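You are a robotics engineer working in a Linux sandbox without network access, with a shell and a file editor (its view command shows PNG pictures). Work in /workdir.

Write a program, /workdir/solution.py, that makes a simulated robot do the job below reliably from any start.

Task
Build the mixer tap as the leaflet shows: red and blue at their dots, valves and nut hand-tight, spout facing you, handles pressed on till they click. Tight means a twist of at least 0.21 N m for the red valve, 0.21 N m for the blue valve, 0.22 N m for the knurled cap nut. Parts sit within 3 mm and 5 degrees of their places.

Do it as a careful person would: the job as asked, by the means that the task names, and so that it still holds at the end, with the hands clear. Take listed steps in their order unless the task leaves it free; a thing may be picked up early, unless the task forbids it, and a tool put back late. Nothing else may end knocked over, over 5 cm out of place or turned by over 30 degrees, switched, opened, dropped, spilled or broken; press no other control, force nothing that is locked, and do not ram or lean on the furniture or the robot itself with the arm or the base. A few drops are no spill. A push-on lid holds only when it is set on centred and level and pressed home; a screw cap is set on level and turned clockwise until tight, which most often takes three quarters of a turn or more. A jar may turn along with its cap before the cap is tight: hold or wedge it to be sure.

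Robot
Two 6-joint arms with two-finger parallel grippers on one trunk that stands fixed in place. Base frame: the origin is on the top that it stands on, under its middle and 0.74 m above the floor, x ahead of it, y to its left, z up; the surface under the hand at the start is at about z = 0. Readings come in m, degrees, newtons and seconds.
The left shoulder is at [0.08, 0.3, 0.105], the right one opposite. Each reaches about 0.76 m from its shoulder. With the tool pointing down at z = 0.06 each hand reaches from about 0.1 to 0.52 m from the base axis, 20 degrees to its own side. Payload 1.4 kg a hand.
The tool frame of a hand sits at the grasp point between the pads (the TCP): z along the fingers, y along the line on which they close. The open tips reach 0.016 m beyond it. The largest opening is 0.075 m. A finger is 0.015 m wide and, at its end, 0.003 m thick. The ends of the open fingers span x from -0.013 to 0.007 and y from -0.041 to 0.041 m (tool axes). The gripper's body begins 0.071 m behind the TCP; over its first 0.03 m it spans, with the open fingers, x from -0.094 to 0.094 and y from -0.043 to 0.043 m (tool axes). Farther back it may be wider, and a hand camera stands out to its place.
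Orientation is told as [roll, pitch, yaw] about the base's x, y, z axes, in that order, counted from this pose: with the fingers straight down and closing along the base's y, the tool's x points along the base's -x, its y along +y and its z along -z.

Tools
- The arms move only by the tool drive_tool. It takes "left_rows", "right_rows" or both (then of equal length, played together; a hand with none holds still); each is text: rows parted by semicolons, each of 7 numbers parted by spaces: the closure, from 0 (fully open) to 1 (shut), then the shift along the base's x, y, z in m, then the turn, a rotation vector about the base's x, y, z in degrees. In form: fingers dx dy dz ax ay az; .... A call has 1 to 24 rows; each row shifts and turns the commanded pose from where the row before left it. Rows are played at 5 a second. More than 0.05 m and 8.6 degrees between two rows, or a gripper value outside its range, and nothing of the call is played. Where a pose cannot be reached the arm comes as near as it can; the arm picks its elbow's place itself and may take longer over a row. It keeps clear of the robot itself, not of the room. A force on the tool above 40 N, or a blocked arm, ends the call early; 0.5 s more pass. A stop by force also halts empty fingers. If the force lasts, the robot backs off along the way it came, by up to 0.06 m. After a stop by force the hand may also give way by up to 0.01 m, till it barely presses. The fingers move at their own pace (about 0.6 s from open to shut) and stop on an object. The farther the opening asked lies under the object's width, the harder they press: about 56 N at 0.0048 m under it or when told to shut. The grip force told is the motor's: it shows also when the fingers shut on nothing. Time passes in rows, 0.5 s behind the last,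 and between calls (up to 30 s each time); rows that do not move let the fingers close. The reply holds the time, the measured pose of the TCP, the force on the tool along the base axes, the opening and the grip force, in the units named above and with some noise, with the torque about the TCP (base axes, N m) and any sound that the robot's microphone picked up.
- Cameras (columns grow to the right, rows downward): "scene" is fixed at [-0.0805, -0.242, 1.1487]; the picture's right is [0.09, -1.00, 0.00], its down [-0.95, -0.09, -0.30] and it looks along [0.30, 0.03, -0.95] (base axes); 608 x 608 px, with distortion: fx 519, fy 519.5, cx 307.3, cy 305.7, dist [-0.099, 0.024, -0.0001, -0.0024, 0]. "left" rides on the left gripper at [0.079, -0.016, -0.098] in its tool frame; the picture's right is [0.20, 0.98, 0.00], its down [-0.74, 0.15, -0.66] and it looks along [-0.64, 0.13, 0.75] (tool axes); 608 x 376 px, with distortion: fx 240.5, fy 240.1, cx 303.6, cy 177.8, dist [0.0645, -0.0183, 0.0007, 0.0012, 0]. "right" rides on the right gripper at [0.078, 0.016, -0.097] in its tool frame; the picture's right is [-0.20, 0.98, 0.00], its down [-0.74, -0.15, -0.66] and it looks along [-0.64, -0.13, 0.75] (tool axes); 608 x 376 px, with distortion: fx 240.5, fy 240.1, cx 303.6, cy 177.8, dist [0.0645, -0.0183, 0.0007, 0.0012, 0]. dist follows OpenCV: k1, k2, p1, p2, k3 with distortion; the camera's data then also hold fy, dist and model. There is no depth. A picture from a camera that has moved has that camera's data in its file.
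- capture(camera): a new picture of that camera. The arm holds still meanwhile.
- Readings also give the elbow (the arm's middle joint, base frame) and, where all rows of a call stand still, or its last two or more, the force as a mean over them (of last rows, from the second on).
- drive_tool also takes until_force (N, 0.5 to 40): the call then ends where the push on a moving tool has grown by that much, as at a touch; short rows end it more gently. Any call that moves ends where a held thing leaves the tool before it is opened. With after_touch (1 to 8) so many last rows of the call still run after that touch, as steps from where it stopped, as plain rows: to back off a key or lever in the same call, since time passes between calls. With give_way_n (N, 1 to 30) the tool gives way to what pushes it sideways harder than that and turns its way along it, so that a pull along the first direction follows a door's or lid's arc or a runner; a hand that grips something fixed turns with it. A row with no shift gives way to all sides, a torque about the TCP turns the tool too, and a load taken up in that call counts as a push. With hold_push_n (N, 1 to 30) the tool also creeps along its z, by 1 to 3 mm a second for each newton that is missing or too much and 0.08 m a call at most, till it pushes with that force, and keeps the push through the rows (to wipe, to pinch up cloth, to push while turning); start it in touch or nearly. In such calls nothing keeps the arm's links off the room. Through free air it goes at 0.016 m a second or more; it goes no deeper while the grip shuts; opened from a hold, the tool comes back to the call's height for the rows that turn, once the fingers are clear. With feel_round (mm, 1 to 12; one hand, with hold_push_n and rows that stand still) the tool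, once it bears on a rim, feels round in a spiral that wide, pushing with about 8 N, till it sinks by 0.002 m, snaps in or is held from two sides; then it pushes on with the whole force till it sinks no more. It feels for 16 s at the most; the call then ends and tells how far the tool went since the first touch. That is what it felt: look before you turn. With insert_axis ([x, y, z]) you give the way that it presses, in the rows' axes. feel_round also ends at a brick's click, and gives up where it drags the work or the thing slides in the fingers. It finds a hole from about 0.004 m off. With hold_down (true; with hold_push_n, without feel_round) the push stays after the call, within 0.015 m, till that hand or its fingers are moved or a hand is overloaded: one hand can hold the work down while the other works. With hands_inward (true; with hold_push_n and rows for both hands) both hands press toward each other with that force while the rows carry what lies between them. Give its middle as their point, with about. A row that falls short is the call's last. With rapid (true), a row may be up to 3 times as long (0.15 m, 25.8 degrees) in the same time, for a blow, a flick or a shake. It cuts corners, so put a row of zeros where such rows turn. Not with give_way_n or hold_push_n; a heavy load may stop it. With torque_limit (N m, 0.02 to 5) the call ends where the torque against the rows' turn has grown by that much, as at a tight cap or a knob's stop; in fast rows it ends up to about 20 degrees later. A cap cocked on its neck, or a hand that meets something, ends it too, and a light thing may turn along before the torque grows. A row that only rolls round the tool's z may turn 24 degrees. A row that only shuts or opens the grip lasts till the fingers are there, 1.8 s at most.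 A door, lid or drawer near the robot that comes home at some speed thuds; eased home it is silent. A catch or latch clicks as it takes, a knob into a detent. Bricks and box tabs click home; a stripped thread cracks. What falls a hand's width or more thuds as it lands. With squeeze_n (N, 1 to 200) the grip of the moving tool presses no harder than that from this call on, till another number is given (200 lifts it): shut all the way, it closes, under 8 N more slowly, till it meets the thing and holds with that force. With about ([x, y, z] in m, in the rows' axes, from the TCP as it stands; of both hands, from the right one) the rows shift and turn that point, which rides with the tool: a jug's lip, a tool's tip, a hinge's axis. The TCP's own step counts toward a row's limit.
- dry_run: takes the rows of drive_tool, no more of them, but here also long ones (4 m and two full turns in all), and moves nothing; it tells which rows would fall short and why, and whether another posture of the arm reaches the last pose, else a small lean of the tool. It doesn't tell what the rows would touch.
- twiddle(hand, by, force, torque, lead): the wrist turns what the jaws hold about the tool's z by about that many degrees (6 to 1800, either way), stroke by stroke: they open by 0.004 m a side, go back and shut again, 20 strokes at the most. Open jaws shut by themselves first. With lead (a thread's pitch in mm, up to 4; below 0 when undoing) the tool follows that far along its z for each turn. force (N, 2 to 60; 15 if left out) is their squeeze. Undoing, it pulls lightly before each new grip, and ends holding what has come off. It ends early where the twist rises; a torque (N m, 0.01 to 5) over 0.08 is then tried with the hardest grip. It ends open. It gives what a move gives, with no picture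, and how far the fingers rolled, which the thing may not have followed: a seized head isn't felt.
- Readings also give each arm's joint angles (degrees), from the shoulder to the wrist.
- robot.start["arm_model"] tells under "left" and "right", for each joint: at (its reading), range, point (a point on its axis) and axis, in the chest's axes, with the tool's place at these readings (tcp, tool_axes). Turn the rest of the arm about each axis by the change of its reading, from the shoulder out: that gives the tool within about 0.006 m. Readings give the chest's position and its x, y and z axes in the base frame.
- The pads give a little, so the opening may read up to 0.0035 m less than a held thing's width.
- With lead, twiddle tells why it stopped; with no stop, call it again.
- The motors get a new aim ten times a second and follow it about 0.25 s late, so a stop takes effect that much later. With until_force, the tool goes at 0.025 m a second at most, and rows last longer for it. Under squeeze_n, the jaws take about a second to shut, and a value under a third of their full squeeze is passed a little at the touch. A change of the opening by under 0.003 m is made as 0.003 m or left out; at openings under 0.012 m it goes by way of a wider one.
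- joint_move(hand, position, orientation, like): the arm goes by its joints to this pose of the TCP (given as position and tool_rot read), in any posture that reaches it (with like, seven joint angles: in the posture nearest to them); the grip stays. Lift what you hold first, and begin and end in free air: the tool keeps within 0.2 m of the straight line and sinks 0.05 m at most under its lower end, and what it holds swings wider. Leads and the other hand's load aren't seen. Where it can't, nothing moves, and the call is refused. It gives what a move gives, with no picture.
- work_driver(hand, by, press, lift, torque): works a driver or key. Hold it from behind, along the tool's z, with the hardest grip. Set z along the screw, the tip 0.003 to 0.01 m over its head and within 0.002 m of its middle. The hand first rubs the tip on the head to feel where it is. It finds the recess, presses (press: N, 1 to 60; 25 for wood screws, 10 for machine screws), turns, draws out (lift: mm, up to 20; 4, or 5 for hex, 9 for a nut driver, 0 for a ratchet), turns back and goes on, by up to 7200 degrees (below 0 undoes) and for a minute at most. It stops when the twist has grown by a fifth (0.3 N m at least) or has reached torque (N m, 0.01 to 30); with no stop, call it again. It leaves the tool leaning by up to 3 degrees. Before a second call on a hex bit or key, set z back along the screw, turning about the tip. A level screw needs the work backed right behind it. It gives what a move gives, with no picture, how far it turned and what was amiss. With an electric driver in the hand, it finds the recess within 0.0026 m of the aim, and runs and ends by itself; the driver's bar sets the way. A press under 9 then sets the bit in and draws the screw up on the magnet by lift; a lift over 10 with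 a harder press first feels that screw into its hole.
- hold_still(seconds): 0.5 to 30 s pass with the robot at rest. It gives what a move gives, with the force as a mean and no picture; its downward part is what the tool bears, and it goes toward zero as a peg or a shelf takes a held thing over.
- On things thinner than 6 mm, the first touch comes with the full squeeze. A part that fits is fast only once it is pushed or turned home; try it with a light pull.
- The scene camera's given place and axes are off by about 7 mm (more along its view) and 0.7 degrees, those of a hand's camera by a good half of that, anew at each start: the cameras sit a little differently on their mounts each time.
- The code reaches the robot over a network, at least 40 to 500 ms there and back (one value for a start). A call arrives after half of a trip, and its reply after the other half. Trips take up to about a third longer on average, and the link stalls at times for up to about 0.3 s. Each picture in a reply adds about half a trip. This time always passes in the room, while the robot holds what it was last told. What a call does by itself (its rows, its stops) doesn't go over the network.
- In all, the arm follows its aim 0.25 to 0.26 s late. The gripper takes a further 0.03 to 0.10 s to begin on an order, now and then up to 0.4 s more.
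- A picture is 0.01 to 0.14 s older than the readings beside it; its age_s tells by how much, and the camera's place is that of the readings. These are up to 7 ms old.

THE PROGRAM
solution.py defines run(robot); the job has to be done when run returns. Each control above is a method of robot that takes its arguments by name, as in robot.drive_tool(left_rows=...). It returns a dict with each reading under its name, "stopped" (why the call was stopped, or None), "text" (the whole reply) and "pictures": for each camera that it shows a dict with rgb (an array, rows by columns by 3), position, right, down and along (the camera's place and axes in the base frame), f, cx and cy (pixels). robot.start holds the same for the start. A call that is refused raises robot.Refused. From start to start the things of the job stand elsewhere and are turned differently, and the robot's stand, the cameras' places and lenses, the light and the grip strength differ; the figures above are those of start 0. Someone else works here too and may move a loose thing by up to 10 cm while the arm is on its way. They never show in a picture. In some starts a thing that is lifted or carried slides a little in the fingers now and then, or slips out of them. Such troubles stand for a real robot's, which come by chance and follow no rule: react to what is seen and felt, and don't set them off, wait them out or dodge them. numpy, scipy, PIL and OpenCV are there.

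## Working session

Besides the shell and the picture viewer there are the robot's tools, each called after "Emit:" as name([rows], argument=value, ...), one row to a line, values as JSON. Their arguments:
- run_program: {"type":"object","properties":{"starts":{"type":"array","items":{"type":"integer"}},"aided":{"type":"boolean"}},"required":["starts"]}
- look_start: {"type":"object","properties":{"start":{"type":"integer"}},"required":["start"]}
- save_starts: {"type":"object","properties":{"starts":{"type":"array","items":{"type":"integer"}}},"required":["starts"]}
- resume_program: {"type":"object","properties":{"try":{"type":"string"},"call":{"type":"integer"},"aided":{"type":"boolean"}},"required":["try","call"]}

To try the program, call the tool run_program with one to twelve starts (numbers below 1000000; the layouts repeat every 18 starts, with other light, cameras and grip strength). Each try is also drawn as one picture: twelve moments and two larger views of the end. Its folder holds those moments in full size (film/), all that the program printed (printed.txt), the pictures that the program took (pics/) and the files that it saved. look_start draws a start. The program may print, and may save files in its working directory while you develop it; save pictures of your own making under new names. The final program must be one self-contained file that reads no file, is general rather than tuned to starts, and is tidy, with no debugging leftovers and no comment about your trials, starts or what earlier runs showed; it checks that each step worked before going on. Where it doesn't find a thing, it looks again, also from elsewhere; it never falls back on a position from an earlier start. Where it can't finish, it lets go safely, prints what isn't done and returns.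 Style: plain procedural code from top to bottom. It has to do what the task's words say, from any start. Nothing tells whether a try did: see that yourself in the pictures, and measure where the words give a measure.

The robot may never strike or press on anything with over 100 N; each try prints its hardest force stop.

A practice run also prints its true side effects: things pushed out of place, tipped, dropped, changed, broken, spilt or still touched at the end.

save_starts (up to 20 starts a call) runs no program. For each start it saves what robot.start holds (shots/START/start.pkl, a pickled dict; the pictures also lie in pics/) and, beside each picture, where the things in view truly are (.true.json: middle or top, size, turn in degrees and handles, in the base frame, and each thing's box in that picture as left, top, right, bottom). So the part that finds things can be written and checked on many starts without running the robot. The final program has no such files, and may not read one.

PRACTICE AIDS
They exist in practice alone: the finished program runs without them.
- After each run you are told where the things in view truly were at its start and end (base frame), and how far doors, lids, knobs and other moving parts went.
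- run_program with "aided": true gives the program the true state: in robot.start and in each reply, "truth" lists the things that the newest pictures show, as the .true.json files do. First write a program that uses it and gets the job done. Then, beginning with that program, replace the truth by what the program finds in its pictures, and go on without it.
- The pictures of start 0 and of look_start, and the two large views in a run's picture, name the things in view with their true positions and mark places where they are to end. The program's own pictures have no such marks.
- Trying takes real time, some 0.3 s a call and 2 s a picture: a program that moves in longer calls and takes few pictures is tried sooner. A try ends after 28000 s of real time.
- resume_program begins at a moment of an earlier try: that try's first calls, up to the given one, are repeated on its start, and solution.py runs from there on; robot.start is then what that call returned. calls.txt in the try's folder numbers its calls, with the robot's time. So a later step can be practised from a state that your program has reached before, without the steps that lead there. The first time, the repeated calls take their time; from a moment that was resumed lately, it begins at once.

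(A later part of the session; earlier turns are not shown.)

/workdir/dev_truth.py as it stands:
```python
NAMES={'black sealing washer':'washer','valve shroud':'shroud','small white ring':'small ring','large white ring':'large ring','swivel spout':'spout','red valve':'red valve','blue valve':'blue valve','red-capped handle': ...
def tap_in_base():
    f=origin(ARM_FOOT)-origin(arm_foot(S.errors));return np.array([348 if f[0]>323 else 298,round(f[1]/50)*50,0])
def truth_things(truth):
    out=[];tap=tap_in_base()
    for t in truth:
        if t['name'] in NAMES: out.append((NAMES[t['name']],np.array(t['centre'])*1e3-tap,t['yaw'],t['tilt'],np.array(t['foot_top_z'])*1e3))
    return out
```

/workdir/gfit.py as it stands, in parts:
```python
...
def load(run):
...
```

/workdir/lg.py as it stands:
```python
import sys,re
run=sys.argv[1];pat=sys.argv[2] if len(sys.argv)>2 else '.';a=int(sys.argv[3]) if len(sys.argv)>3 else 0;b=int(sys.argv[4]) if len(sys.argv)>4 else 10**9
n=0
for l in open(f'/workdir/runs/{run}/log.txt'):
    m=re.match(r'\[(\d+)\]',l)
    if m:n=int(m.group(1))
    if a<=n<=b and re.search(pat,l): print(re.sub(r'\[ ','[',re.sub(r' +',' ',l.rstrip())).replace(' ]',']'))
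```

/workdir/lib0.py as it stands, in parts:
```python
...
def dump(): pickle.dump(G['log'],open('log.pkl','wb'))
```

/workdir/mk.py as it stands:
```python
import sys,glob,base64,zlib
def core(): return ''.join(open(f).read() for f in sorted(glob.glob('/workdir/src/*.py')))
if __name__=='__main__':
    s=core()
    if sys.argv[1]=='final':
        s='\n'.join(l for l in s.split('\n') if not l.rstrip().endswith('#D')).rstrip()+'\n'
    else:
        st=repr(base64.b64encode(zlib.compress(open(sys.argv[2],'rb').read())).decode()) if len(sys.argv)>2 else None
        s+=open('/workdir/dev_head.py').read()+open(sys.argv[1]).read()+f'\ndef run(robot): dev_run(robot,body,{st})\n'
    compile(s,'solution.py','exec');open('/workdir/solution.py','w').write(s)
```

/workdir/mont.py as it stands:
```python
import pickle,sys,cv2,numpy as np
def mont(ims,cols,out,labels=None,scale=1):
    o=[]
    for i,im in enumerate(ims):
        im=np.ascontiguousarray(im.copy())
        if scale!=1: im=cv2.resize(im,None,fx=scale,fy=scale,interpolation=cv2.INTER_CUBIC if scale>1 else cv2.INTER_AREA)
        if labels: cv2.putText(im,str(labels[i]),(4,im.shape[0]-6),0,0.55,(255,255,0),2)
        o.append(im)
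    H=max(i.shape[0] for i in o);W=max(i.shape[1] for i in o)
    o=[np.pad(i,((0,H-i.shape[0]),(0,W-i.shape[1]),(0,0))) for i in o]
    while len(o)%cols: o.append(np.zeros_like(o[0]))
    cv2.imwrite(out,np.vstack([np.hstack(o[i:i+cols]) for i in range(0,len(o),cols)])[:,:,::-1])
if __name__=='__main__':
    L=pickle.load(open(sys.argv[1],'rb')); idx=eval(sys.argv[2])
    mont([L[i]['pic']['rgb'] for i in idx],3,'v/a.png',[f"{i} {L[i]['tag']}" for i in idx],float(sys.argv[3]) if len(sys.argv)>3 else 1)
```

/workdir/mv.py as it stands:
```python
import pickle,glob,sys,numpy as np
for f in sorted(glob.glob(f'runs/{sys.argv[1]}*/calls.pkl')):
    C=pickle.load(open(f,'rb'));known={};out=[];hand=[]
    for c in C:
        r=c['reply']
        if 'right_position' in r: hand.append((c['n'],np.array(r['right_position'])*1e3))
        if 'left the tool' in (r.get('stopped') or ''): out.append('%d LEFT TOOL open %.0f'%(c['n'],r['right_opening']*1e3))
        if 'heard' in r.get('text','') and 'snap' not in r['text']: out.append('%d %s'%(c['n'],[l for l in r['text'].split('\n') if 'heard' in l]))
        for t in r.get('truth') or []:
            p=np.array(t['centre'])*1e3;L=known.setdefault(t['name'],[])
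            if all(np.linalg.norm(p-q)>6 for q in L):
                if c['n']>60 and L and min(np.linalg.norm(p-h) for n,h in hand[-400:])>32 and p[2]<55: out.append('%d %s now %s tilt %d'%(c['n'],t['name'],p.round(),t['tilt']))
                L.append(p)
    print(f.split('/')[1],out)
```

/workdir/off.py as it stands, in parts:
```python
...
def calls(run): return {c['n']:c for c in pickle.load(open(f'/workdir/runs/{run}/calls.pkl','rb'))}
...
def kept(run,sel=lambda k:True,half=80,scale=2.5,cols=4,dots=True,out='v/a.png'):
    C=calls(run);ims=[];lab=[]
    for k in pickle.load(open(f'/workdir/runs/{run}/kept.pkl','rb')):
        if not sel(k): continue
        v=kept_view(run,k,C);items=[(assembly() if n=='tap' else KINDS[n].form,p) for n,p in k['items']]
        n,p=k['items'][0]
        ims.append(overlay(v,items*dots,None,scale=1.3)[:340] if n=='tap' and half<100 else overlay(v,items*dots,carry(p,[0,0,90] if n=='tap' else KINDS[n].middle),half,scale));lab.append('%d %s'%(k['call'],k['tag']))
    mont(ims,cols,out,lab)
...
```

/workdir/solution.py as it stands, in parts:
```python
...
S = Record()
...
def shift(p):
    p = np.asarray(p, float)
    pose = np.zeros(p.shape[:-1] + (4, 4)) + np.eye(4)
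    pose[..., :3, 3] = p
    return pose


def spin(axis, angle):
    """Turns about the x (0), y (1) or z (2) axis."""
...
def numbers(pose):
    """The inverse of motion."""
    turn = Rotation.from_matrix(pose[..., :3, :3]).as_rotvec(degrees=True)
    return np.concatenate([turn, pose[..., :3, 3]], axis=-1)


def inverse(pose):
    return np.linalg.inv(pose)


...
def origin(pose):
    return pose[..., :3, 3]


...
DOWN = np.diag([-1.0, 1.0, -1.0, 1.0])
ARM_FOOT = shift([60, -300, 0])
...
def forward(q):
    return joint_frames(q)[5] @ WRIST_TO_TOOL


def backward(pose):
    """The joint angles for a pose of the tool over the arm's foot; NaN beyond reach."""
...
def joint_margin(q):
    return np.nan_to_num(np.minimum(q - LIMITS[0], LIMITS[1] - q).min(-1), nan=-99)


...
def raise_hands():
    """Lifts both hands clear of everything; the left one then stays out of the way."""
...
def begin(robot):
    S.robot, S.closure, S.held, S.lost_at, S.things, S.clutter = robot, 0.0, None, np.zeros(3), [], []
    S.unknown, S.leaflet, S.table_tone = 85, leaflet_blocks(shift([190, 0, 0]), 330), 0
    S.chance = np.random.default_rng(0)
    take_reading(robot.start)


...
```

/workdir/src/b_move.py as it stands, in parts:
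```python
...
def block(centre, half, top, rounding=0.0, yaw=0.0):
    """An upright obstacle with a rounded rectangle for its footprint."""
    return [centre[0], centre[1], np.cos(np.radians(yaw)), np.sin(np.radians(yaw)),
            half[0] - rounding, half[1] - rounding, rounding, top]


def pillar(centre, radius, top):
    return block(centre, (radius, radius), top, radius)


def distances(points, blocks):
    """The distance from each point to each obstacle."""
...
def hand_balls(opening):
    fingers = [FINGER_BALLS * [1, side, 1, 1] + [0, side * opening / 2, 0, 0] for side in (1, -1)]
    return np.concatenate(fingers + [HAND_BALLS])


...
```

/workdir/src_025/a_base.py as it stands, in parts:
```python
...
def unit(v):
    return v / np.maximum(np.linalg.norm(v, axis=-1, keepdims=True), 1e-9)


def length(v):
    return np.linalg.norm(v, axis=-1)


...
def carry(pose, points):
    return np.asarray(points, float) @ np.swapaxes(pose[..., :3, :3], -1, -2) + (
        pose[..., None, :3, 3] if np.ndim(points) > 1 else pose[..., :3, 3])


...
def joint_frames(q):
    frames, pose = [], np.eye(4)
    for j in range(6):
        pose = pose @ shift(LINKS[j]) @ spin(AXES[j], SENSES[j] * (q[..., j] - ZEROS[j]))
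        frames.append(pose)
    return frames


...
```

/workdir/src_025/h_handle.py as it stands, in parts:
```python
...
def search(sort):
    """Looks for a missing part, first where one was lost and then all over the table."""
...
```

```bash
cd /workdir && cp solution.py sol_027.py && cat > t11.py <<'E'
def body(robot):
    begin(robot);S.errors=np.zeros(24);S.foot_guess=origin(ARM_FOOT);raise_hands()
    rng=np.random.default_rng(1);out=[];start=forward(S.q)
    for i in range(700):
        az,z,lean,bank,roll=rng.uniform([-95,8,-35,-22,-110],[95,200,65,22,110])
        if i%2: z=rng.uniform(8,70)
        R=np.linspace(290,70,23)
        P=spin(2,az)@shift(np.c_[R,0*R,z+0*R])@spin(1,-lean)@spin(0,bank)@spin(2,roll)@DOWN
        q=backward(P)
        if joint_margin(q[0])<3: continue
        mid=forward((q[0]+S.q)/2)
        A=np.concatenate([[start],[mid],P]);turns=numbers(A[1:]@inverse(A[:-1]))[:,:3];steps=np.diff(origin(A),axis=0)/1000
        rows=["0.3 %.6f %.6f %.6f %.4f %.4f %.4f"%(*s,*t) for s,t in zip(steps,turns)]
        try: r=robot._r.dry_run(right_rows=';'.join(rows))['text']
        except robot.Refused as e: r='REFUSED %s'%e
        out.append((q,r))
    pickle.dump(out,open('dry.pkl','wb'));print(len(out));print(out[0][1][:600])
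E
python mk.py t11.py
```

```text
(no output)
```

Emit:
run_program(starts=[3], aided=true)

```text
start 3: the program ran to its end; ended at 131 s after 556 calls; force stops 0; side effects: none; picture: runs/028_start3/film.png
truly, at the start (base frame, m): black sealing washer middle [0.242, 0.116, 0.021], turned -91.0 degrees; valve shroud middle [0.316, -0.382, 0.023], turned 13.0 degrees; small white ring middle [0.377, 0.114, 0.02], turned -91.0 degrees; large white ring middle [0.442, 0.113, 0.02], turned -91.0 degrees; black sealing washer middle [0.241, 0.052, 0.021], turned -91.0 degrees; valve shroud middle [0.18, -0.416, 0.023], turned 66.0 degrees; small white ring middle [0.376, 0.05, 0.02], turned -91.0 degrees; large white ring middle [0.441, 0.049, 0.02], turned -91.0 degrees; swivel spout middle [0.448, -0.2, 0.045], turned -176.0 degrees; red valve middle [0.309, 0.115, 0.041], turned -91.0 degrees; red-capped handle middle [0.235, -0.188, 0.014], turned 89.0 degrees; blue valve middle [0.429, -0.025, 0.016], turned -161.0 degrees; blue-capped handle middle [0.452, -0.427, 0.014], turned 50.0 degrees; knurled cap nut middle [0.211, -0.35, 0.011], turned 90.0 degrees; clear juice cup middle [0.368, 0.285, 0.026], turned -90.0 degrees; crank middle [0.478, 0.329, 0.039], turned -90.0 degrees
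truly, at the end (base frame, m): valve shroud middle [0.316, -0.382, 0.023], turned 13.0 degrees; small white ring middle [0.377, 0.114, 0.02], turned -91.0 degrees; large white ring middle [0.442, 0.113, 0.02], turned -91.0 degrees; valve shroud middle [0.18, -0.416, 0.023], turned 66.0 degrees; large white ring middle [0.441, 0.049, 0.02], turned -91.0 degrees; swivel spout middle [0.448, -0.2, 0.045], turned -176.0 degrees; red-capped handle middle [0.235, -0.188, 0.014], turned 89.0 degrees; blue valve middle [0.429, -0.025, 0.016], turned -161.0 degrees; blue-capped handle middle [0.452, -0.427, 0.014], turned 50.0 degrees; knurled cap nut middle [0.211, -0.35, 0.011], turned 90.0 degrees; juicer stand middle [0.348, 0.475, 0.058], turned -90.0 degrees; clear juice cup middle [0.368, 0.285, 0.026], turned -90.0 degrees; brown auger middle [0.253, 0.29, 0.048], turned -90.0 degrees; crank middle [0.478, 0.329, 0.039], turned -90.0 degrees; white thrust washer middle [0.478, 0.44, 0.02], turned -90.0 degrees; blue draining board middle [0.478, 0.4, 0.014], turned -90.0 degrees
555
right hand would fall short: row 17, 18, 19, 20, 21, 22, 23, 24 (row 17: the arm would meet the robot's body; short by 0.004 m and 0.0 degrees; no clear posture reaches the last pose from here)
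calls 1 real 211 cpu 1
```

```bash
cd /workdir && export OMP_NUM_THREADS=1 && cat > x.py <<'E'
exec(open('off.py').read());import re,collections
D=pickle.load(open('runs/028_start3/dry.pkl','rb'));B=[];why=collections.Counter()
for q,r in D:
    m=re.search(r'\(row (\d+): ([^;]*);',r)
    if not m: why[r[:40]]+=1;continue
    why[m.group(2)]+=1;k=int(m.group(1))-2
    if 'body' in m.group(2) and k>=0: B.append((q,k))
print(why)
pickle.dump(B,open('body.pkl','wb'))
for q,k in sorted(B,key=lambda b:b[0][b[1],0])[::9]:
    T=forward(q[k]);c=carry(T,[84,16,-107]);w=carry(T,[-44,0,-166]);r=carry(T,[-94,0,-88])
    print(k,q[k].round(),'tcp r %.0f z %.0f'%(length(T[:2,3]),T[2,3]),'cam r %.0f z %.0f'%(length(c[:2]),c[2]),'wrist r %.0f z %.0f'%(length(w[:2]),w[2]),'rail r %.0f z %.0f'%(length(r[:2]),r[2]))
E
python x.py
```

```text
Counter({"the arm would meet the robot's body": 473, 'joint 4 at its end (1 is at the shoulder)': 60, 'joint 3 at its end (1 is at the shoulder)': 11, 'joint 6 at its end (1 is at the shoulder)': 4, 'every row is in reach': 4, "the arm can't take that pose from this posture": 2, 'joint 2 at its end (1 is at the shoulder)': 1})
11 [-140.  -41.  166.   34.   28.   21.] tcp r 180 z 68 cam r 81 z 126 wrist r 109 z 144 rail r 182 z 112
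15 [-114.   -1.  133.   76.   81.   82.] tcp r 140 z 49 cam r 228 z 151 wrist r 203 z 184 rail r 172 z 106
14 [-106.  -22.  143.   58.   92.   62.] tcp r 150 z 33 cam r 167 z 137 wrist r 164 z 200 rail r 195 z 124
14 [-96. -63. 148.  59.  94.  59.] tcp r 150 z 98 cam r 131 z 164 wrist r 67 z 247 rail r 140 z 201
14 [-87. -35. 144.  64.  74. -94.] tcp r 150 z 54 cam r 169 z 132 wrist r 127 z 224 rail r 149 z 163
15 [-80. -74. 160.  52. 101.  31.] tcp r 140 z 51 cam r 72 z 78 wrist r 56 z 200 rail r 141 z 176
17 [-75. -38. 144.  63. 101.  35.] tcp r 120 z 60 cam r 85 z 141 wrist r 123 z 232 rail r 182 z 170
11 [-73. -44. 158.  43.  82. -92.] tcp r 180 z 23 cam r 177 z 104 wrist r 113 z 180 rail r 151 z 115
18 [-70. -43. 136.  79.  67. -71.] tcp r 110 z 102 cam r 99 z 165 wrist r 98 z 271 rail r 143 z 221
15 [-66. -24. 146.  53.  70. -39.] tcp r 140 z 24 cam r 70 z 105 wrist r 158 z 192 rail r 209 z 133
8 [-64. -75. 174.  22. 116. -56.] tcp r 210 z 68 cam r 122 z 78 wrist r 79 z 158 rail r 170 z 137
14 [-60.  10. 131.  71.  97. -79.] tcp r 150 z 18 cam r 214 z 134 wrist r 227 z 149 rail r 195 z 73
8 [-57. -59. 151.  34.  95. -18.] tcp r 210 z 121 cam r 77 z 115 wrist r 100 z 251 rail r 192 z 243
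10 [-53. -31. 156.  38. 114. -60.] tcp r 190 z 32 cam r 137 z 134 wrist r 140 z 168 rail r 191 z 91
16 [-48. -75. 146.  63.  97.  44.] tcp r 130 z 119 cam r 97 z 151 wrist r 30 z 258 rail r 116 z 233
9 [-46. -26. 153.  29.  61. -26.] tcp r 200 z 15 cam r 82 z 59 wrist r 166 z 173 rail r 237 z 137
15 [-44.   8. 135.  68.  98. -79.] tcp r 140 z 11 cam r 205 z 127 wrist r 213 z 141 rail r 181 z 65
16 [-40. -45. 152.  58. 105. -34.] tcp r 130 z 51 cam r 72 z 137 wrist r 104 z 209 rail r 167 z 140
16 [-36. -37. 154.  56.  81.  59.] tcp r 130 z 26 cam r 144 z 139 wrist r 117 z 185 rail r 155 z 105
17 [-32. -31. 145.  65.  98.  65.] tcp r 120 z 43 cam r 148 z 136 wrist r 135 z 213 rail r 167 z 143
16 [-30. -54. 144.  77.  45.   2.] tcp r 130 z 124 cam r 75 z 192 wrist r 69 z 246 rail r 141 z 202
11 [-28. -28. 148.  41. 110.  16.] tcp r 180 z 33 cam r 78 z 91 wrist r 162 z 198 rail r 233 z 149
16 [-24. -33. 141.  70.  99.  79.] tcp r 130 z 62 cam r 171 z 154 wrist r 130 z 233 rail r 155 z 165
21 [-20. -32. 142.  73.  92.  24.] tcp r 80 z 65 cam r 66 z 173 wrist r 127 z 230 rail r 171 z 150
20 [-17. -17. 146.  64.  76. -52.] tcp r 90 z 20 cam r 86 z 122 wrist r 154 z 180 rail r 179 z 108
10 [-13. -86. 171.  34.  79.  36.] tcp r 190 z 61 cam r 111 z 67 wrist r 60 z 168 rail r 152 z 163
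16 [ -8. -41. 156.  52.  61. -50.] tcp r 130 z 18 cam r 61 z 69 wrist r 111 z 182 rail r 169 z 141
22 [ -4. -18. 138.  77.  93.  21.] tcp r 70 z 66 cam r 66 z 188 wrist r 159 z 213 rail r 181 z 125
15 [  0. -65. 167.  46.  80.  39.] tcp r 140 z 9 cam r 104 z 78 wrist r 72 z 161 rail r 150 z 113
15 [  4. -43. 151.  65. 113. 111.] tcp r 140 z 41 cam r 192 z 116 wrist r 101 z 207 rail r 116 z 152
20 [  9. -16. 146.  61.  85.  12.] tcp r 90 z 21 cam r 55 z 143 wrist r 159 z 175 rail r 193 z 89
20 [ 14.  -6. 143.  67.  83. -66.] tcp r 90 z 15 cam r 132 z 125 wrist r 173 z 163 rail r 171 z 89
16 [ 16. -38. 142.  69.  72. -78.] tcp r 130 z 66 cam r 132 z 139 wrist r 118 z 237 rail r 153 z 179
18 [ 18. -41. 145.  65. 106.  28.] tcp r 110 z 62 cam r 60 z 135 wrist r 113 z 232 rail r 175 z 173
16 [ 23. -15. 136.  64.  91. -20.] tcp r 130 z 50 cam r 62 z 165 wrist r 185 z 212 rail r 225 z 130
19 [ 25. -11. 144.  62.  75.   2.] tcp r 100 z 26 cam r 50 z 151 wrist r 171 z 170 rail r 202 z 84
15 [ 28. -39. 151.  60.  89. -86.] tcp r 140 z 36 cam r 159 z 138 wrist r 114 z 202 rail r 138 z 126
14 [ 32. -62. 154.  56.  67. -66.] tcp r 150 z 65 cam r 104 z 99 wrist r 72 z 217 rail r 139 z 182
17 [ 37. -11. 144.  61.  89.  61.] tcp r 120 z 13 cam r 165 z 124 wrist r 173 z 168 rail r 182 z 86
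16 [ 44. -35. 147.  67. 111. 102.] tcp r 130 z 38 cam r 186 z 109 wrist r 119 z 208 rail r 132 z 154
14 [ 47. -51. 155.  47.  94.  24.] tcp r 150 z 39 cam r 73 z 95 wrist r 103 z 204 rail r 182 z 160
17 [ 51. -22. 143.  64.  97. -45.] tcp r 120 z 44 cam r 99 z 162 wrist r 153 z 201 rail r 183 z 116
6 [ 56. -57. 176.   0.  83.  22.] tcp r 230 z 28 cam r 117 z 21 wrist r 106 z 144 rail r 199 z 145
10 [ 59. -59. 166.  33.  59. -63.] tcp r 190 z 34 cam r 123 z 44 wrist r 93 z 171 rail r 159 z 152
10 [ 65. -34. 145.  45. 110. -18.] tcp r 190 z 69 cam r 71 z 129 wrist r 152 z 224 rail r 228 z 172
16 [ 70. -42. 141.  69.  97. -57.] tcp r 130 z 86 cam r 110 z 186 wrist r 108 z 248 rail r 155 z 173
0 [ 77.  14. 108.  63.  71.  53.] tcp r 290 z 68 cam r 279 z 196 wrist r 316 z 211 rail r 339 z 122
15 [ 81. -73. 162.  51.  99.  32.] tcp r 140 z 38 cam r 76 z 70 wrist r 59 z 190 rail r 144 z 162
0 [85. 37. 85. 80. 93. -2.] tcp r 290 z 31 cam r 250 z 161 wrist r 391 z 169 rail r 409 z 79
0 [ 89.  -9. 135.  31.  82. -62.] tcp r 290 z 39 cam r 224 z 107 wrist r 242 z 203 rail r 297 z 147
0 [ 93.   3. 120.  49.  95. -62.] tcp r 290 z 49 cam r 242 z 152 wrist r 282 z 212 rail r 320 z 135
14 [ 95. -45. 140.  81. 149.   5.] tcp r 150 z 165 cam r 50 z 193 wrist r 88 z 256 rail r 157 z 224
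11 [103. -39. 167.  26. 129. -29.] tcp r 180 z 20 cam r 76 z 74 wrist r 117 z 142 rail r 193 z 93
```

```bash
cd /workdir && export OMP_NUM_THREADS=1 && cat > x.py <<'E'
exec(open('off.py').read());import re,collections
from scipy.optimize import least_squares
B=[(q,k) for q,k in pickle.load(open('body.pkl','rb')) if k>0 and abs(q[k,0])<105]
Q=np.array([(q[k]+q[k-1])/2 for q,k in B]);Q=Q[np.isfinite(Q).all(1)]
balls=hand_balls(52);T=forward(Q);P=carry(T,balls[:,:3]);J=joint_frames(Q)
a=origin(J[1]);b=origin(J[2])
def parts(x):
    W=P+origin(ARM_FOOT)
    d1=distances(W,[block((x[0],0),(x[1],x[2]),x[3])])[...,0]
    d2=distances(P,[pillar((0,0),x[4],x[5])])[...,0]
    u=unit(b-a)[:,None];t=np.clip(((P-a[:,None])*u).sum(2),0,264)[...,None]
    d3=length(P-a[:,None]-t*u)-x[6]
    return np.stack([d1,d2,d3],-1)-balls[:,3:]
best=None
for x0 in ([30,60,410,25,55,120,35],[60,60,420,40,50,140,30],[20,100,400,15,60,90,40]):
    r=least_squares(lambda x:parts(x).min((1,2)),x0,loss='soft_l1',f_scale=4,diff_step=1e-2);d=parts(r.x);m=d.min((1,2))
    print(r.x,r.cost,np.percentile(m,[2,10,25,50,75,90,98]),np.bincount(d.min(1).argmin(1)))
    if best is None or r.cost<best.cost: best=r
d=parts(best.x);m=d.min((1,2))
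for i in np.argsort(-m)[:25]:
    c=carry(T[i],[84,16,-107]);print(Q[i].round(),'m %.0f'%m[i],d[i].min(0).round(),d[i].argmin(0),'tcp',(origin(T[i])+origin(ARM_FOOT)).round(),'cam r %.0f z %.0f'%(length(c[:2]),c[2]))
print(len(balls))
E
python x.py
```

```text
[ 86.29   6.84 421.    49.8   64.59 120.14  34.29] 9380.509860412769 [-20.79 -12.12  -7.12  -0.64   7.99  13.8   18.45] [100 266  53]
[-356.97  455.17  417.64   41.3    64.92  118.47   34.42] 9866.706620238972 [-24.7  -13.54  -7.41  -0.24   7.91  13.19  17.89] [ 98 265  56]
[ 11.53 112.78 427.15  24.03  54.15 108.06  43.88] 11053.677088415836 [-21.81 -13.85  -9.02  -0.38   9.37  15.89  20.69] [143  29 247]
[-103.  -31.  144.   59.   97.   73.] m 25 [25. 33. 43.] [33 43 43] tcp [  48. -455.   46.] cam r 177 z 140
[-90. -56. 163.  32.  95.  40.] m 24 [24. 24. 30.] [43 54 54] tcp [  73. -484.   31.] cam r 118 z 73
[-29. -35. 147.  59. 111.  75.] m 22 [43. 22. 33.] [34 43 43] tcp [ 176. -387.   42.] cam r 160 z 109
[-44. -38. 145.  61.  71. -70.] m 21 [55. 21. 31.] [14 21 21] tcp [ 173. -391.   57.] cam r 125 z 124
[ 30.  -1. 134.  71.  83.  48.] m 19 [19. 28. 45.] [24 24 39] tcp [ 131. -197.   45.] cam r 164 z 168
[-18. -13. 139.  68.  86.  45.] m 19 [51. 19. 31.] [24 39 43] tcp [ 175. -293.   43.] cam r 136 z 163
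[-37. -34. 145.  64.  86.  81.] m 19 [51. 19. 30.] [40 42 42] tcp [ 200. -337.   55.] cam r 184 z 168
[-23. -23. 141.  66.  86.  47.] m 19 [60. 19. 29.] [33 43 43] tcp [ 185. -306.   51.] cam r 134 z 165
[-46. -24. 149.  50.  96.  35.] m 18 [21. 18. 37.] [39 57 57] tcp [ 160. -391.   11.] cam r 103 z 105
[ -3. -31. 143.  67. 102.  85.] m 18 [67. 18. 29.] [36 43 43] tcp [ 195. -298.   51.] cam r 182 z 139
[-45. -31. 143.  65.  77. -79.] m 18 [35. 18. 28.] [11 21 21] tcp [ 152. -399.   48.] cam r 145 z 133
[-29. -35. 147.  63.  83.  79.] m 18 [52. 18. 29.] [40 42 42] tcp [ 205. -309.   50.] cam r 181 z 166
[ 27. -29. 146.  63.  88. -76.] m 18 [52. 18. 29.] [15 21 21] tcp [ 193. -276.   40.] cam r 150 z 144
[  50.  -29.  149.   59.   78. -106.] m 18 [18. 25. 38.] [15 18 19] tcp [ 166. -187.   23.] cam r 195 z 110
[ -5. -26. 147.  59.  98. -56.] m 18 [50. 18. 30.] [17 21 21] tcp [ 176. -369.   34.] cam r 121 z 148
[ 50. -21. 143.  64.  97. -46.] m 18 [35. 18. 28.] [15 21 21] tcp [ 173. -247.   44.] cam r 103 z 162
[-24. -32. 141.  69.  99.  79.] m 17 [63. 17. 30.] [31 43 43] tcp [ 189. -340.   62.] cam r 175 z 154
[-47. -32. 142.  63.  93. -48.] m 17 [17. 20. 31.] [ 5 21 21] tcp [ 117. -422.   61.] cam r 100 z 163
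[-73. -29. 146.  54. 109.  47.] m 17 [17. 32. 45.] [36 57 50] tcp [  77. -444.   34.] cam r 117 z 103
[ -9. -36. 129.  85. 102.  81.] m 17 [75. 17. 30.] [24 33 33] tcp [ 175. -310.  119.] cam r 161 z 206
[ 44. -47. 155.  52.  91.  87.] m 17 [17. 20. 31.] [39 47 47] tcp [ 145. -159.   42.] cam r 185 z 145
[ 27. -38. 150.  59.  89. -86.] m 17 [43. 17. 29.] [18 20 20] tcp [ 202. -273.   36.] cam r 163 z 138
[-89. -26. 140.  61.  89.  23.] m 17 [17. 21. 30.] [24 57 57] tcp [  84. -433.   54.] cam r 86 z 155
[-43. -16. 142.  65.  95.  60.] m 17 [28. 17. 27.] [34 43 43] tcp [ 159. -358.   29.] cam r 155 z 133
[ 41. -26. 154.  43.  76.  53.] m 16 [16. 36. 49.] [33 50 50] tcp [ 122. -147.   12.] cam r 152 z 126
58
```

```bash
cd /workdir && export OMP_NUM_THREADS=1 && python mv.py 027 | cut -c1-200 | head -30; cat > x.py <<'E'
exec(open('off.py').read());import re,collections
from scipy.optimize import least_squares
B=[(q,k) for q,k in pickle.load(open('body.pkl','rb')) if k>0 and abs(q[k,0])<105]
Q=np.array([(q[k]+q[k-1])/2 for q,k in B]);Q=Q[np.isfinite(Q).all(1)]
T=forward(Q);J=joint_frames(Q)
a=origin(J[1]);b=origin(J[2])
def parts(x):
    balls=np.array([[x[7],0,x[8],x[9]],[x[10],0,x[11],x[12]],[x[13],16,x[14],x[15]],[-44,0,-166,x[16]]])
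    P=carry(T,balls[:,:3]);W=P+origin(ARM_FOOT)
    d1=distances(W,[block((x[0],0),(x[1],x[2]),x[3])])[...,0]
    d2=distances(P,[pillar((0,0),x[4],x[5])])[...,0]
    u=unit(b-a)[:,None];t=np.clip(((P-a[:,None])*u).sum(2),0,264)[...,None]
    d3=length(P-a[:,None]-t*u)-x[6]
    return np.stack([d1,d2,d3],-1)-balls[:,3:]
best=None;rng=np.random.default_rng(0)
for i in range(14):
    x0=np.array([50,50,400,30,60,120,35,-10,-10,45,-30,-60,60,84,-107,25,46.])+rng.normal(0,8,17)
    r=least_squares(lambda x:np.r_[parts(x).min((1,2)),(x-x0)*.02],x0,loss='soft_l1',f_scale=4,diff_step=1e-2);d=parts(r.x);m=d.min((1,2))
    if best is None or r.cost<best.cost: best=r;print(r.x.round(),int(r.cost),np.percentile(m,[2,10,25,50,75,90,98]).round(),np.bincount(d.reshape(len(d),-1).argmin(1),minlength=12))
E
python x.py
```

```text
027_start19 ['69 LEFT TOOL open 0', '69 red valve now [243. -47.  26.] tilt 91', '70 red valve now [245. -41.  26.] tilt 90', '142 swivel spout now [ 268. -523.   54.] tilt 89', '144 swivel spout now 
027_start25 []
027_start32 ['420 valve shroud now [  63. -481.   23.] tilt 0']
027_start33 []
027_start34 []
027_start35 []
027_start38 []
027_start39 ['346 LEFT TOOL open 0']
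[  73.   29.  425.   57.   67.  115.   70.  -21.  -19.   26.  -29.  -59.   42.   81. -115.   -6.    9.] 6749 [-22. -11.  -4.  -0.   4.  10.  19.] [ 35   0  12  43   0 151  20  12 117   0   0  29]
[  73.   23.  421.   54.   61.  129.   64.  -21.  -19.   31.  -29.  -59.   47.   81. -115.   -1.   15.] 6732 [-23. -11.  -4.  -0.   4.  10.  18.] [ 32   0  10  45   0 154  20  12 117   0   0  29]
[  73.   23.  420.   54.   60.  125.   63.  -21.  -19.   32.  -29.  -59.   48.   81. -115.   -0.   16.] 6730 [-23. -11.  -4.   0.   4.  10.  18.] [ 32   0  10  45   0 153  20  12 117   0   0  30]
```

```bash
cd /workdir && export OMP_NUM_THREADS=1 && python mv.py 027 | head -1 | cut -c1-1500; cat > x.py <<'E'
exec(open('off.py').read())
C=calls('027_start32')
for n in range(411,425):
    r=C[n]['reply']
    if 'right_position' in r: print(n,C[n]['name'],len(C[n]['kw'].get('right_rows','').split(';')),r['right_position'],r['right_tool_rot'],r['right_force'],r['right_opening'],[(t['centre']) for t in r.get('truth') or [] if 'shroud' in t['name'] and t['centre'][2]<.05])
E
python x.py
```

```text
027_start19 ['69 LEFT TOOL open 0', '69 red valve now [243. -47.  26.] tilt 91', '70 red valve now [245. -41.  26.] tilt 90', '142 swivel spout now [ 268. -523.   54.] tilt 89', '144 swivel spout now [ 272. -529.   24.] tilt 88', '146 swivel spout now [ 272. -529.   17.] tilt 88', '149 swivel spout now [ 277. -534.   15.] tilt 89', '1031 swivel spout now [ 275. -534.   47.] tilt 90']
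411 drive_tool 1 [0.3512, -0.1237, 0.1593] [-3.2, -22.3, 32.8] [-0.9, -0.7, 0.1] 0.0547 []
412 drive_tool 24 [0.1178, -0.4125, 0.0831] [-2.5, -21.1, -97.1] [0.5, -0.2, 1.4] 0.0547 []
414 drive_tool 3 [0.1166, -0.4162, 0.0564] [-2.2, -21.7, -97.9] [0.3, -0.4, -0.5] 0.0547 [[0.122, -0.414, 0.023]]
416 drive_tool 2 [0.1165, -0.4162, 0.0564] [-2.2, -21.7, -97.9] [0.7, 1.2, -0.1] 0.0547 [[0.122, -0.414, 0.023]]
417 drive_tool 2 [0.115, -0.4145, 0.0718] [-2.1, -21.2, -98.2] [0.3, 1.1, -1.8] 0.0547 [[0.122, -0.414, 0.023]]
418 drive_tool 4 [0.1161, -0.4155, 0.1078] [-2.0, -21.3, -98.0] [0.4, -0.2, -0.1] 0.0547 [[0.122, -0.414, 0.023]]
419 drive_tool 1 [0.1159, -0.4157, 0.1078] [-2.0, -21.3, -98.1] [0.3, 0.8, -0.4] 0.0547 [[0.122, -0.414, 0.023]]
420 drive_tool 17 [0.1098, -0.4062, 0.1001] [-3.8, -14.5, -70.6] [-0.5, -0.3, 0.9] 0.0547 [[0.063, -0.481, 0.023]]
421 drive_tool 12 [0.1097, -0.4062, 0.1002] [-3.8, -14.5, -70.6] [0.1, 0.2, -0.6] 0.0547 [[0.063, -0.481, 0.023]]
422 drive_tool 1 [0.1097, -0.4062, 0.1002] [-3.8, -14.5, -70.6] [0.5, 0.1, 0.0] 0.0547 [[0.063, -0.481, 0.023]]
423 drive_tool 9 [0.1186, -0.4162, 0.0815] [-0.7, -21.4, -118.0] [0.5, 0.2, -0.3] 0.0547 [[0.063, -0.481, 0.023]]
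```

```bash
cd /workdir && python lg.py 027_start19 'STEP|TROUBLE|take|found|prepare|candidate|gripped|fitted' 40 1150 | cut -c1-170 | awk '!/fitted (washer|red v|blue v|shroud)/' | head -90
```

```text
[55] found red valve 0.47 [-25.1 86.05 25.72 -222.7 207.83 14.4]
[55] found blue valve 0.48 [-71.35 68.14 71.13 -168.89 107.52 17.09]
[55] found large ring 0.91 [-0.3 0.71 0. 54.25 193.33 17.95]
[55] found large ring 0.88 [-0.62 0.5 0.01 52.52 257.35 17.96]
[55] found small ring 0.89 [-1.11 0.5 -0.06 -10.45 192.05 17.68]
[55] found small ring 0.8 [-1.52 0.16 -0.07 -12.06 256.8 17.85]
[55] found washer 0.83 [-1.47 -0.21 0.12 -145.57 188.31 19.12]
[55] found washer 0.78 [-0.6 0.25 0.02 -146.28 253.09 18.65]
[55] found red handle 0.36 [-0.01 -0. 5.17 -114.29 8.5 -0.01]
[55] found blue handle 0.46 [-0. 0.04 79.59 1.51 -225.46 -0.]
[55] found shroud 0.55 [0.14 0.17 0.17 97.35 -234.41 -0.05]
[55] found shroud 0.37 [0.13 -0.02 -0.09 -234.29 -198.99 -0.02]
[55] found nut 0.53 [0.01 -0.01 0. -122.11 -188.3 -0.]
[55] candidate spout 0.53 [-53. 86.29 -81.96 78.5 40.4 28.27]
[55] found spout 0.53 [-53. 86.29 -81.96 78.5 40.4 28.27]
[55] candidate spout 0.4 [-55.84 83.02 -79.58 79.77 36.92 23.38]
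[55] candidate spout 0.33 [-44.71 90.06 -86.58 81.46 42.38 26.43]
[55] candidate spout 0.27 [-65.88 71.64 -65.81 -124.62 441.68 18.11]
[55] candidate spout 0.2 [6.4 131.88 -113.93 51.01 208.05 32.94]
[55] candidate spout 0.2 [7.59 131.05 -114.26 -15.77 206.77 33.43]
[55] candidate spout 0.12 [-67.18 -78.15 87.14 149.22 -9.59 28.53]
[55] prepare red valve 11.35
[55] take red valve lean 80 cost 9.93 (26, 30, 5) 5.5 [67.85 20.17 105.8 56.68 85.34 35.58]
[66] gripped 29.7 49.3 [0.79 -0.23 8.57]
[69] TROUBLE the red valve slipped out of the fingers
[103] found red valve 0.48 [17.12 89.04 -17.04 -131.92 221.43 24.97]
[103] prepare blue valve 8.66
[103] prepare large ring 1.86
[103] prepare large ring 1.96
[103] prepare small ring 2.4
[103] prepare small ring 2.4
[103] prepare washer 1.65
[103] prepare washer 1.62
[103] prepare red handle inf
[103] take red handle lean 10 cost 2.79 (21, 50, 6) 5.5 [20.04 -20.99 141.76 45.03 93.31 15.17]
[114] gripped 48.9 49.7 [1.31 -0.31 9.32]
[127] prepare blue handle 1.38
[127] prepare shroud 1.48
[127] prepare shroud 1.54
[127] prepare nut 2.44
[127] prepare spout inf
[127] take spout lean 90 cost 25.08 (39, 35.5, 7) 5.5 [8.31 36.81 75.11 62.97 90.99 30.97]
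[138] gripped 35.4 49.8 [0.16 -0.34 7.77]
[151] prepare red valve 7.1
[151] === STEP 0 washer
[151] take washer lean 5 cost 1.62 (2.5, 34, 3.5) 5.5 [68.36 20.54 100.47 50.14 90.17 -1.06]
[162] gripped 33.3 5.2 [1.27 0.78 11.09]
[190] === STEP 1 washer
[190] take washer lean 10 cost 1.65 (2.5, 34, 3.5) 5.5 [62.84 4.25 120.11 42.66 93.43 12.98]
[198] gripped 32.7 6.4 [1.7 -0.27 11.89]
[244] === STEP 2 red valve
[244] take red valve lean 60 cost 7.1 (26, 30, 5) 5.5 [37.82 28.49 101.08 62.44 64.71 56.46]
[253] gripped 29.7 49.7 [0.24 0.06 10.4]
[345] === STEP 3 blue valve
[345] take blue valve lean 60 cost 8.21 (26, 30, 5) 5.5 [77.4 25.91 109.13 68.15 106.61 -8.03]
[354] gripped 29.4 49.8 [-0.04 0.29 10.21]
[441] === STEP 4 shroud
[441] take shroud lean 15 cost 1.48 (30, 44, 9) 5.5 [-26.34 27.52 88.53 43.82 91.77 3.82]
[450] gripped 42.6 50.2 [0.58 0.29 5.37]
[472] === STEP 5 shroud
[472] take shroud lean 15 cost 1.54 (30, 44, 9) 5.5 [-76.23 -30.91 145.18 46.59 96.72 23.64]
[481] gripped 42.6 50.3 [0.23 0.11 6.67]
[504] === STEP 6 small ring
[504] take small ring lean 10 cost 2.43 (2, 21.5, 4) 5.5 [51.93 32.13 83.35 53.35 85.09 -37.1]
[513] gripped 21.3 12.6 [1.95 -0.19 10.72]
[555] TROUBLE the hand met something
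[607] found small ring 0.85 [0.04 4.19 -0.53 122.45 -241.22 -2.35]
[607] candidate red handle 0.24 [-82.68 156.12 1.87 -12.18 192.21 30.28]
[607] candidate red handle 0.19 [-93.83 150.26 -3.4 -102.48 349. 28.49]
[607] candidate red handle 0.19 [-21.65 177.67 -2.53 -105.52 344.22 29.33]
[607] candidate red handle 0.18 [-31.7 73.64 120.25 -98.79 284.57 10.98]
[607] candidate red handle 0.17 [14.84 -177.15 -6.44 222.42 193.74 27.12]
[607] candidate red handle 0.14 [55.47 26.95 -45.7 -16.35 162.3 10.02]
[607] candidate red handle 0.12 [70.09 -165.46 1.43 -1.69 150.16 32.38]
[645] found red handle 0.36 [0.05 0. 0.95 123.6 119.76 -0.03]
[645] take small ring lean 10 cost 2.44 (2, 21.5, 4) 5.5 [44.61 22.06 98.4 47.09 86.67 -24.5]
[654] gripped 19.8 10.7 [1.13 0.25 10.47]
[674] fitted small ring 0.75 0.89 0.8 [-0.88 0.06 0.87] tilt 0.85 yaw -49.89
[674] === STEP 7 small ring
[674] TROUBLE the small ring can't be taken where it is
[709] found small ring 0.87 [0.27 3.9 -0.5 121.95 -241.69 -2.41]
[709] TROUBLE the small ring can't be taken where it is
[743] found small ring 0.86 [0.66 4.15 -0.21 122.05 -241.36 -2.56]
[743] TROUBLE the small ring can't be taken where it is
[778] found small ring 0.88 [-0.2 4.51 -0.31 122.33 -240.93 -2.48]
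[778] TROUBLE the small ring can't be taken where it is
[813] found small ring 0.86 [0.37 3.89 -0.42 121.81 -241.75 -2.73]
[813] TROUBLE the small ring can't be taken where it is
[847] found small ring 0.85 [0.04 4.37 -0.44 122.12 -241.32 -2.38]
[847] TROUBLE the small ring can't be taken where it is
```

```bash
cd /workdir && python lg.py 027_start19 '.' 513 560 | cut -c1-150 | grep -v "\] tap"; python lg.py 027_start19 'STEP|TROUBLE|take|found|gripped|fitted|lower' 880 1060 | cut -c1-170 | head -50
```

```text
[513] gripped 21.3 12.6 [1.95 -0.19 10.72]
[515] hold small ring 0.58 0.74 0 [-0.42 -3.06 0.4 -3.53 -0.26 -0.35] 21.3
[517] hold small ring 0.5 0.81 0 [-0.76 0.48 0.73 -0.06 -0.15 -0.03] 21.3
[517] HELD est-true [2.79 1.14 -3.25] along ray 4.4 tilt 1.0 true 8
[518] settle [-0.3 0.21 1.72] [-0.2, 0.3, 0.4]
[519] hold small ring 0.52 0.86 0 [-0.6 0.35 0.58 -0.12 -0.11 0.18] 21.3
[519] HELD est-true [3.2 0.54 -3.75] along ray 4.9 tilt 1.0 true 7
[520] settle [0.44 -0.71 -1.02] [1.5, 1.5, 0.9]
[521] settle [-0.27 0.12 -1.] [-0.5, 0.5, 0.8]
[521] peck 0.0 0.0 [-0.26 0.12 2.]
[522] lower 3.0 3.2 [3.1, 1.1, 2.1]
[523] lower 6.0 5.14 [2.8, 1.0, 2.0]
[524] lower 9.0 5.51 [2.1, 1.1, 4.9]
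[525] lower 12.0 5.82 [1.5, -1.2, 5.5]
[525] pecked [-1.25 0.07 -3.82] inside -6
[527] hold small ring 0.63 0.93 0 [-0.54 -0.34 0.52 0.04 -0.04 -0.] 21.3
[527] HELD est-true [3.49 0.74 -3.49] along ray 5.0 tilt 1.0 true 6
[528] settle [0.04 0.08 1.01] [-0.8, -1.6, 0.0]
[528] peck 0.0 0.0 [0.04 0.07 4.01]
[529] lower 3.0 1.7 [0.6, 0.9, 1.7]
[530] lower 6.0 4.7 [2.2, 0.9, 0.3]
[531] lower 9.0 7.34 [0.5, 0.1, 3.0]
[532] lower 12.0 7.54 [0.5, -0.3, 4.3]
[533] lower 15.0 7.84 [0.9, 0.2, 6.2]
[533] pecked [0.77 0.53 -3.83] inside -6
[535] hold small ring 0.64 0.88 0 [-0.48 -0.45 0.46 -0.03 -0.01 0.16] 21.3
[535] HELD est-true [4.2 0.72 -3.75] along ray 5.7 tilt 0.7 true 5
[536] settle [0.44 0.9 0.06] [-0.5, -0.3, -0.3]
[537] settle [0.51 0.64 0.16] [0.3, 0.7, 1.0]
[538] settle [0.1 0.34 -0.41] [-0.1, 0.3, -0.1]
[538] peck 1.1 0.0 [1.14 0.7 2.59]
[539] lower 3.0 2.41 [0.0, 1.2, 0.6]
[540] lower 6.0 5.18 [0.4, -0.3, 0.8]
[541] lower 9.0 5.85 [2.0, 0.3, 4.5]
[542] lower 12.0 6.76 [1.0, 0.7, 4.7]
[542] pecked [0.66 -0.16 -4.17] inside -6
[544] hold small ring 0.7 0.88 0 [-0.26 -6.51 0.25 -0.04 0.01 0.1] 21.3
[544] HELD est-true [3.58 0.43 -3.74] along ray 5.2 tilt 6.6 true 7
[545] settle [1.14 -0.52 0.28] [-0.2, -0.6, -0.5]
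[546] settle [-0.12 0.02 0.53] [-1.4, -0.1, -0.2]
[546] peck -1.1 0.0 [-1.17 -0.34 3.53]
[547] lower 3.0 1.95 [1.1, 0.1, 1.2]
[548] lower 6.0 5.18 [1.0, 0.1, -0.1]
[549] lower 9.0 7.02 [1.1, 0.6, 2.9]
[550] lower 12.0 7.32 [0.7, 0.6, 3.9]
[551] lower 15.0 8.22 [1.4, 0.3, 5.5]
[551] pecked [-2.17 -0.27 -4.71] inside -6
[553] hold small ring 0.67 0.9 0 [0.09 -11.56 -0.02 -0.38 0.09 -0.75] 21.3
[553] HELD est-true [3.38 0.7 -4.22] along ray 5.5 tilt 11.3 true 11
[554] stopped None ['right hand out of reach, approached as far as the arm can: row 2 (row 2: joint 4 at its end (1 is at the shoulder); short by 0.00
[554] settle [8.1 4.09 -4.14] [-3.9, -1.7, -2.0]
[555] TROUBLE the hand met something
[559] lower 4.0 3.43 [0.1, 0.1, -0.4]
[560] lower 8.0 6.89 [0.4, -0.1, 0.2]
[882] found small ring 0.87 [0.6 2.98 -0.38 122.1 -241.14 -2.28]
[882] TROUBLE the small ring can't be taken where it is
[917] found small ring 0.86 [-0.5 4.36 -0.53 122.11 -240.5 -2.27]
[917] TROUBLE the small ring can't be taken where it is
[951] found small ring 0.84 [0.6 3.72 -0.25 122.12 -241.31 -1.97]
[951] take small ring lean 5 cost 10.68 (2, 21.5, 0) 5.5 [-24.37 49.51 57.4 66.68 90.68 -13.55]
[963] lower 2.0 -0.19 [4.6, -2.6, 3.2]
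[964] lower 4.0 0.04 [4.0, -1.9, 3.9]
[965] lower 6.0 0.53 [0.7, -0.9, 4.2]
[966] gripped 20.1 8.9 [1.54 -0.08 15.53]
[976] lower 3.0 3.11 [2.1, 0.3, 0.9]
[977] lower 6.0 6.68 [0.5, -0.4, 0.5]
[978] lower 9.0 9.68 [1.1, 0.2, 1.0]
[979] lower 11.6 11.88 [1.7, 0.5, 1.9]
[980] lower 2.92 2.77 [0.9, 0.2, 1.1]
[981] lower 3.0 4.0 [1.6, -0.3, 1.0]
[985] fitted small ring 0.67 0.87 0.85 [-0.01 -0.19 -0.6] tilt 0.29 yaw 10.42
[985] === STEP 8 large ring
[985] take large ring lean 10 cost 1.59 (2, 37.5, 4) 5.5 [36.96 32.61 82.52 51.03 91.63 7.43]
[997] gripped 36.9 10.8 [0.55 0.88 10.74]
[1007] lower 3.0 1.54 [0.3, 0.7, 0.8]
[1008] lower 6.0 3.18 [0.7, 0.5, 0.4]
[1009] lower 9.0 5.67 [1.0, -0.6, -0.1]
[1010] lower 12.0 9.18 [0.4, -0.9, -0.2]
[1011] lower 13.48 10.38 [0.6, -0.1, 1.1]
[1012] lower 8.0 7.73 [0.6, 0.0, 0.0]
[1013] lower 16.0 15.83 [0.3, 0.3, 1.1]
[1014] lower 24.0 22.61 [0.6, -0.5, 0.5]
[1015] lower 32.0 31.09 [0.7, 0.3, 0.1]
[1016] lower 3.0 3.36 [-0.5, -0.2, 0.8]
[1017] lower 5.32 5.78 [-0.1, -0.2, 1.1]
[1021] fitted large ring 0.79 0.92 0.72 [-0.11 -0.18 0.94] tilt 0.87 yaw -39.79
[1021] === STEP 9 spout
[1021] take spout lean 60 cost 18.02 (39, 35.5, 7) 5.5 [-23.93 13.64 124.27 53.73 118.78 -75.85]
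[1030] gripped 35.1 49.4 [0.36 -0.34 7.23]
[1043] lower 3.0 2.68 [-0.6, 0.2, -0.8]
[1044] lower 6.0 4.94 [-0.1, -2.0, -2.1]
[1045] lower 9.0 6.53 [0.1, -0.6, 0.2]
[1046] lower 12.0 10.0 [0.7, 1.3, -0.8]
[1047] lower 15.0 13.6 [0.3, -0.5, -0.1]
[1048] lower 8.0 6.27 [-0.9, -0.6, -0.7]
[1049] lower 16.0 13.76 [0.4, 0.8, -0.3]
[1050] lower 24.0 21.51 [-0.2, -0.4, -0.4]
[1051] lower 32.0 27.54 [0.4, 0.6, 1.1]
[1052] lower 40.0 36.33 [0.5, 0.3, 0.0]
[1053] lower 3.0 1.15 [-1.2, 0.4, 0.7]
[1054] lower 6.0 5.11 [-1.7, 0.0, 1.5]
[1055] lower 9.0 5.4 [-1.9, 1.3, 3.5]
[1056] lower 11.97 5.78 [-6.0, 2.2, 5.9]
[1060] fitted spout 0.25 0.46 0.87 [1.58 -1.28 2.07] tilt 0.59 yaw -135.05
```

```bash
cd /workdir && export OMP_NUM_THREADS=1 && cat > x.py <<'E'
exec(open('off.py').read())
kept('027_start19',lambda k:513<=k['call']<=556 and k['tag']!='tap',half=55,scale=3.2,cols=4,dots=True)
E
python x.py
```

```text
(no output)
```

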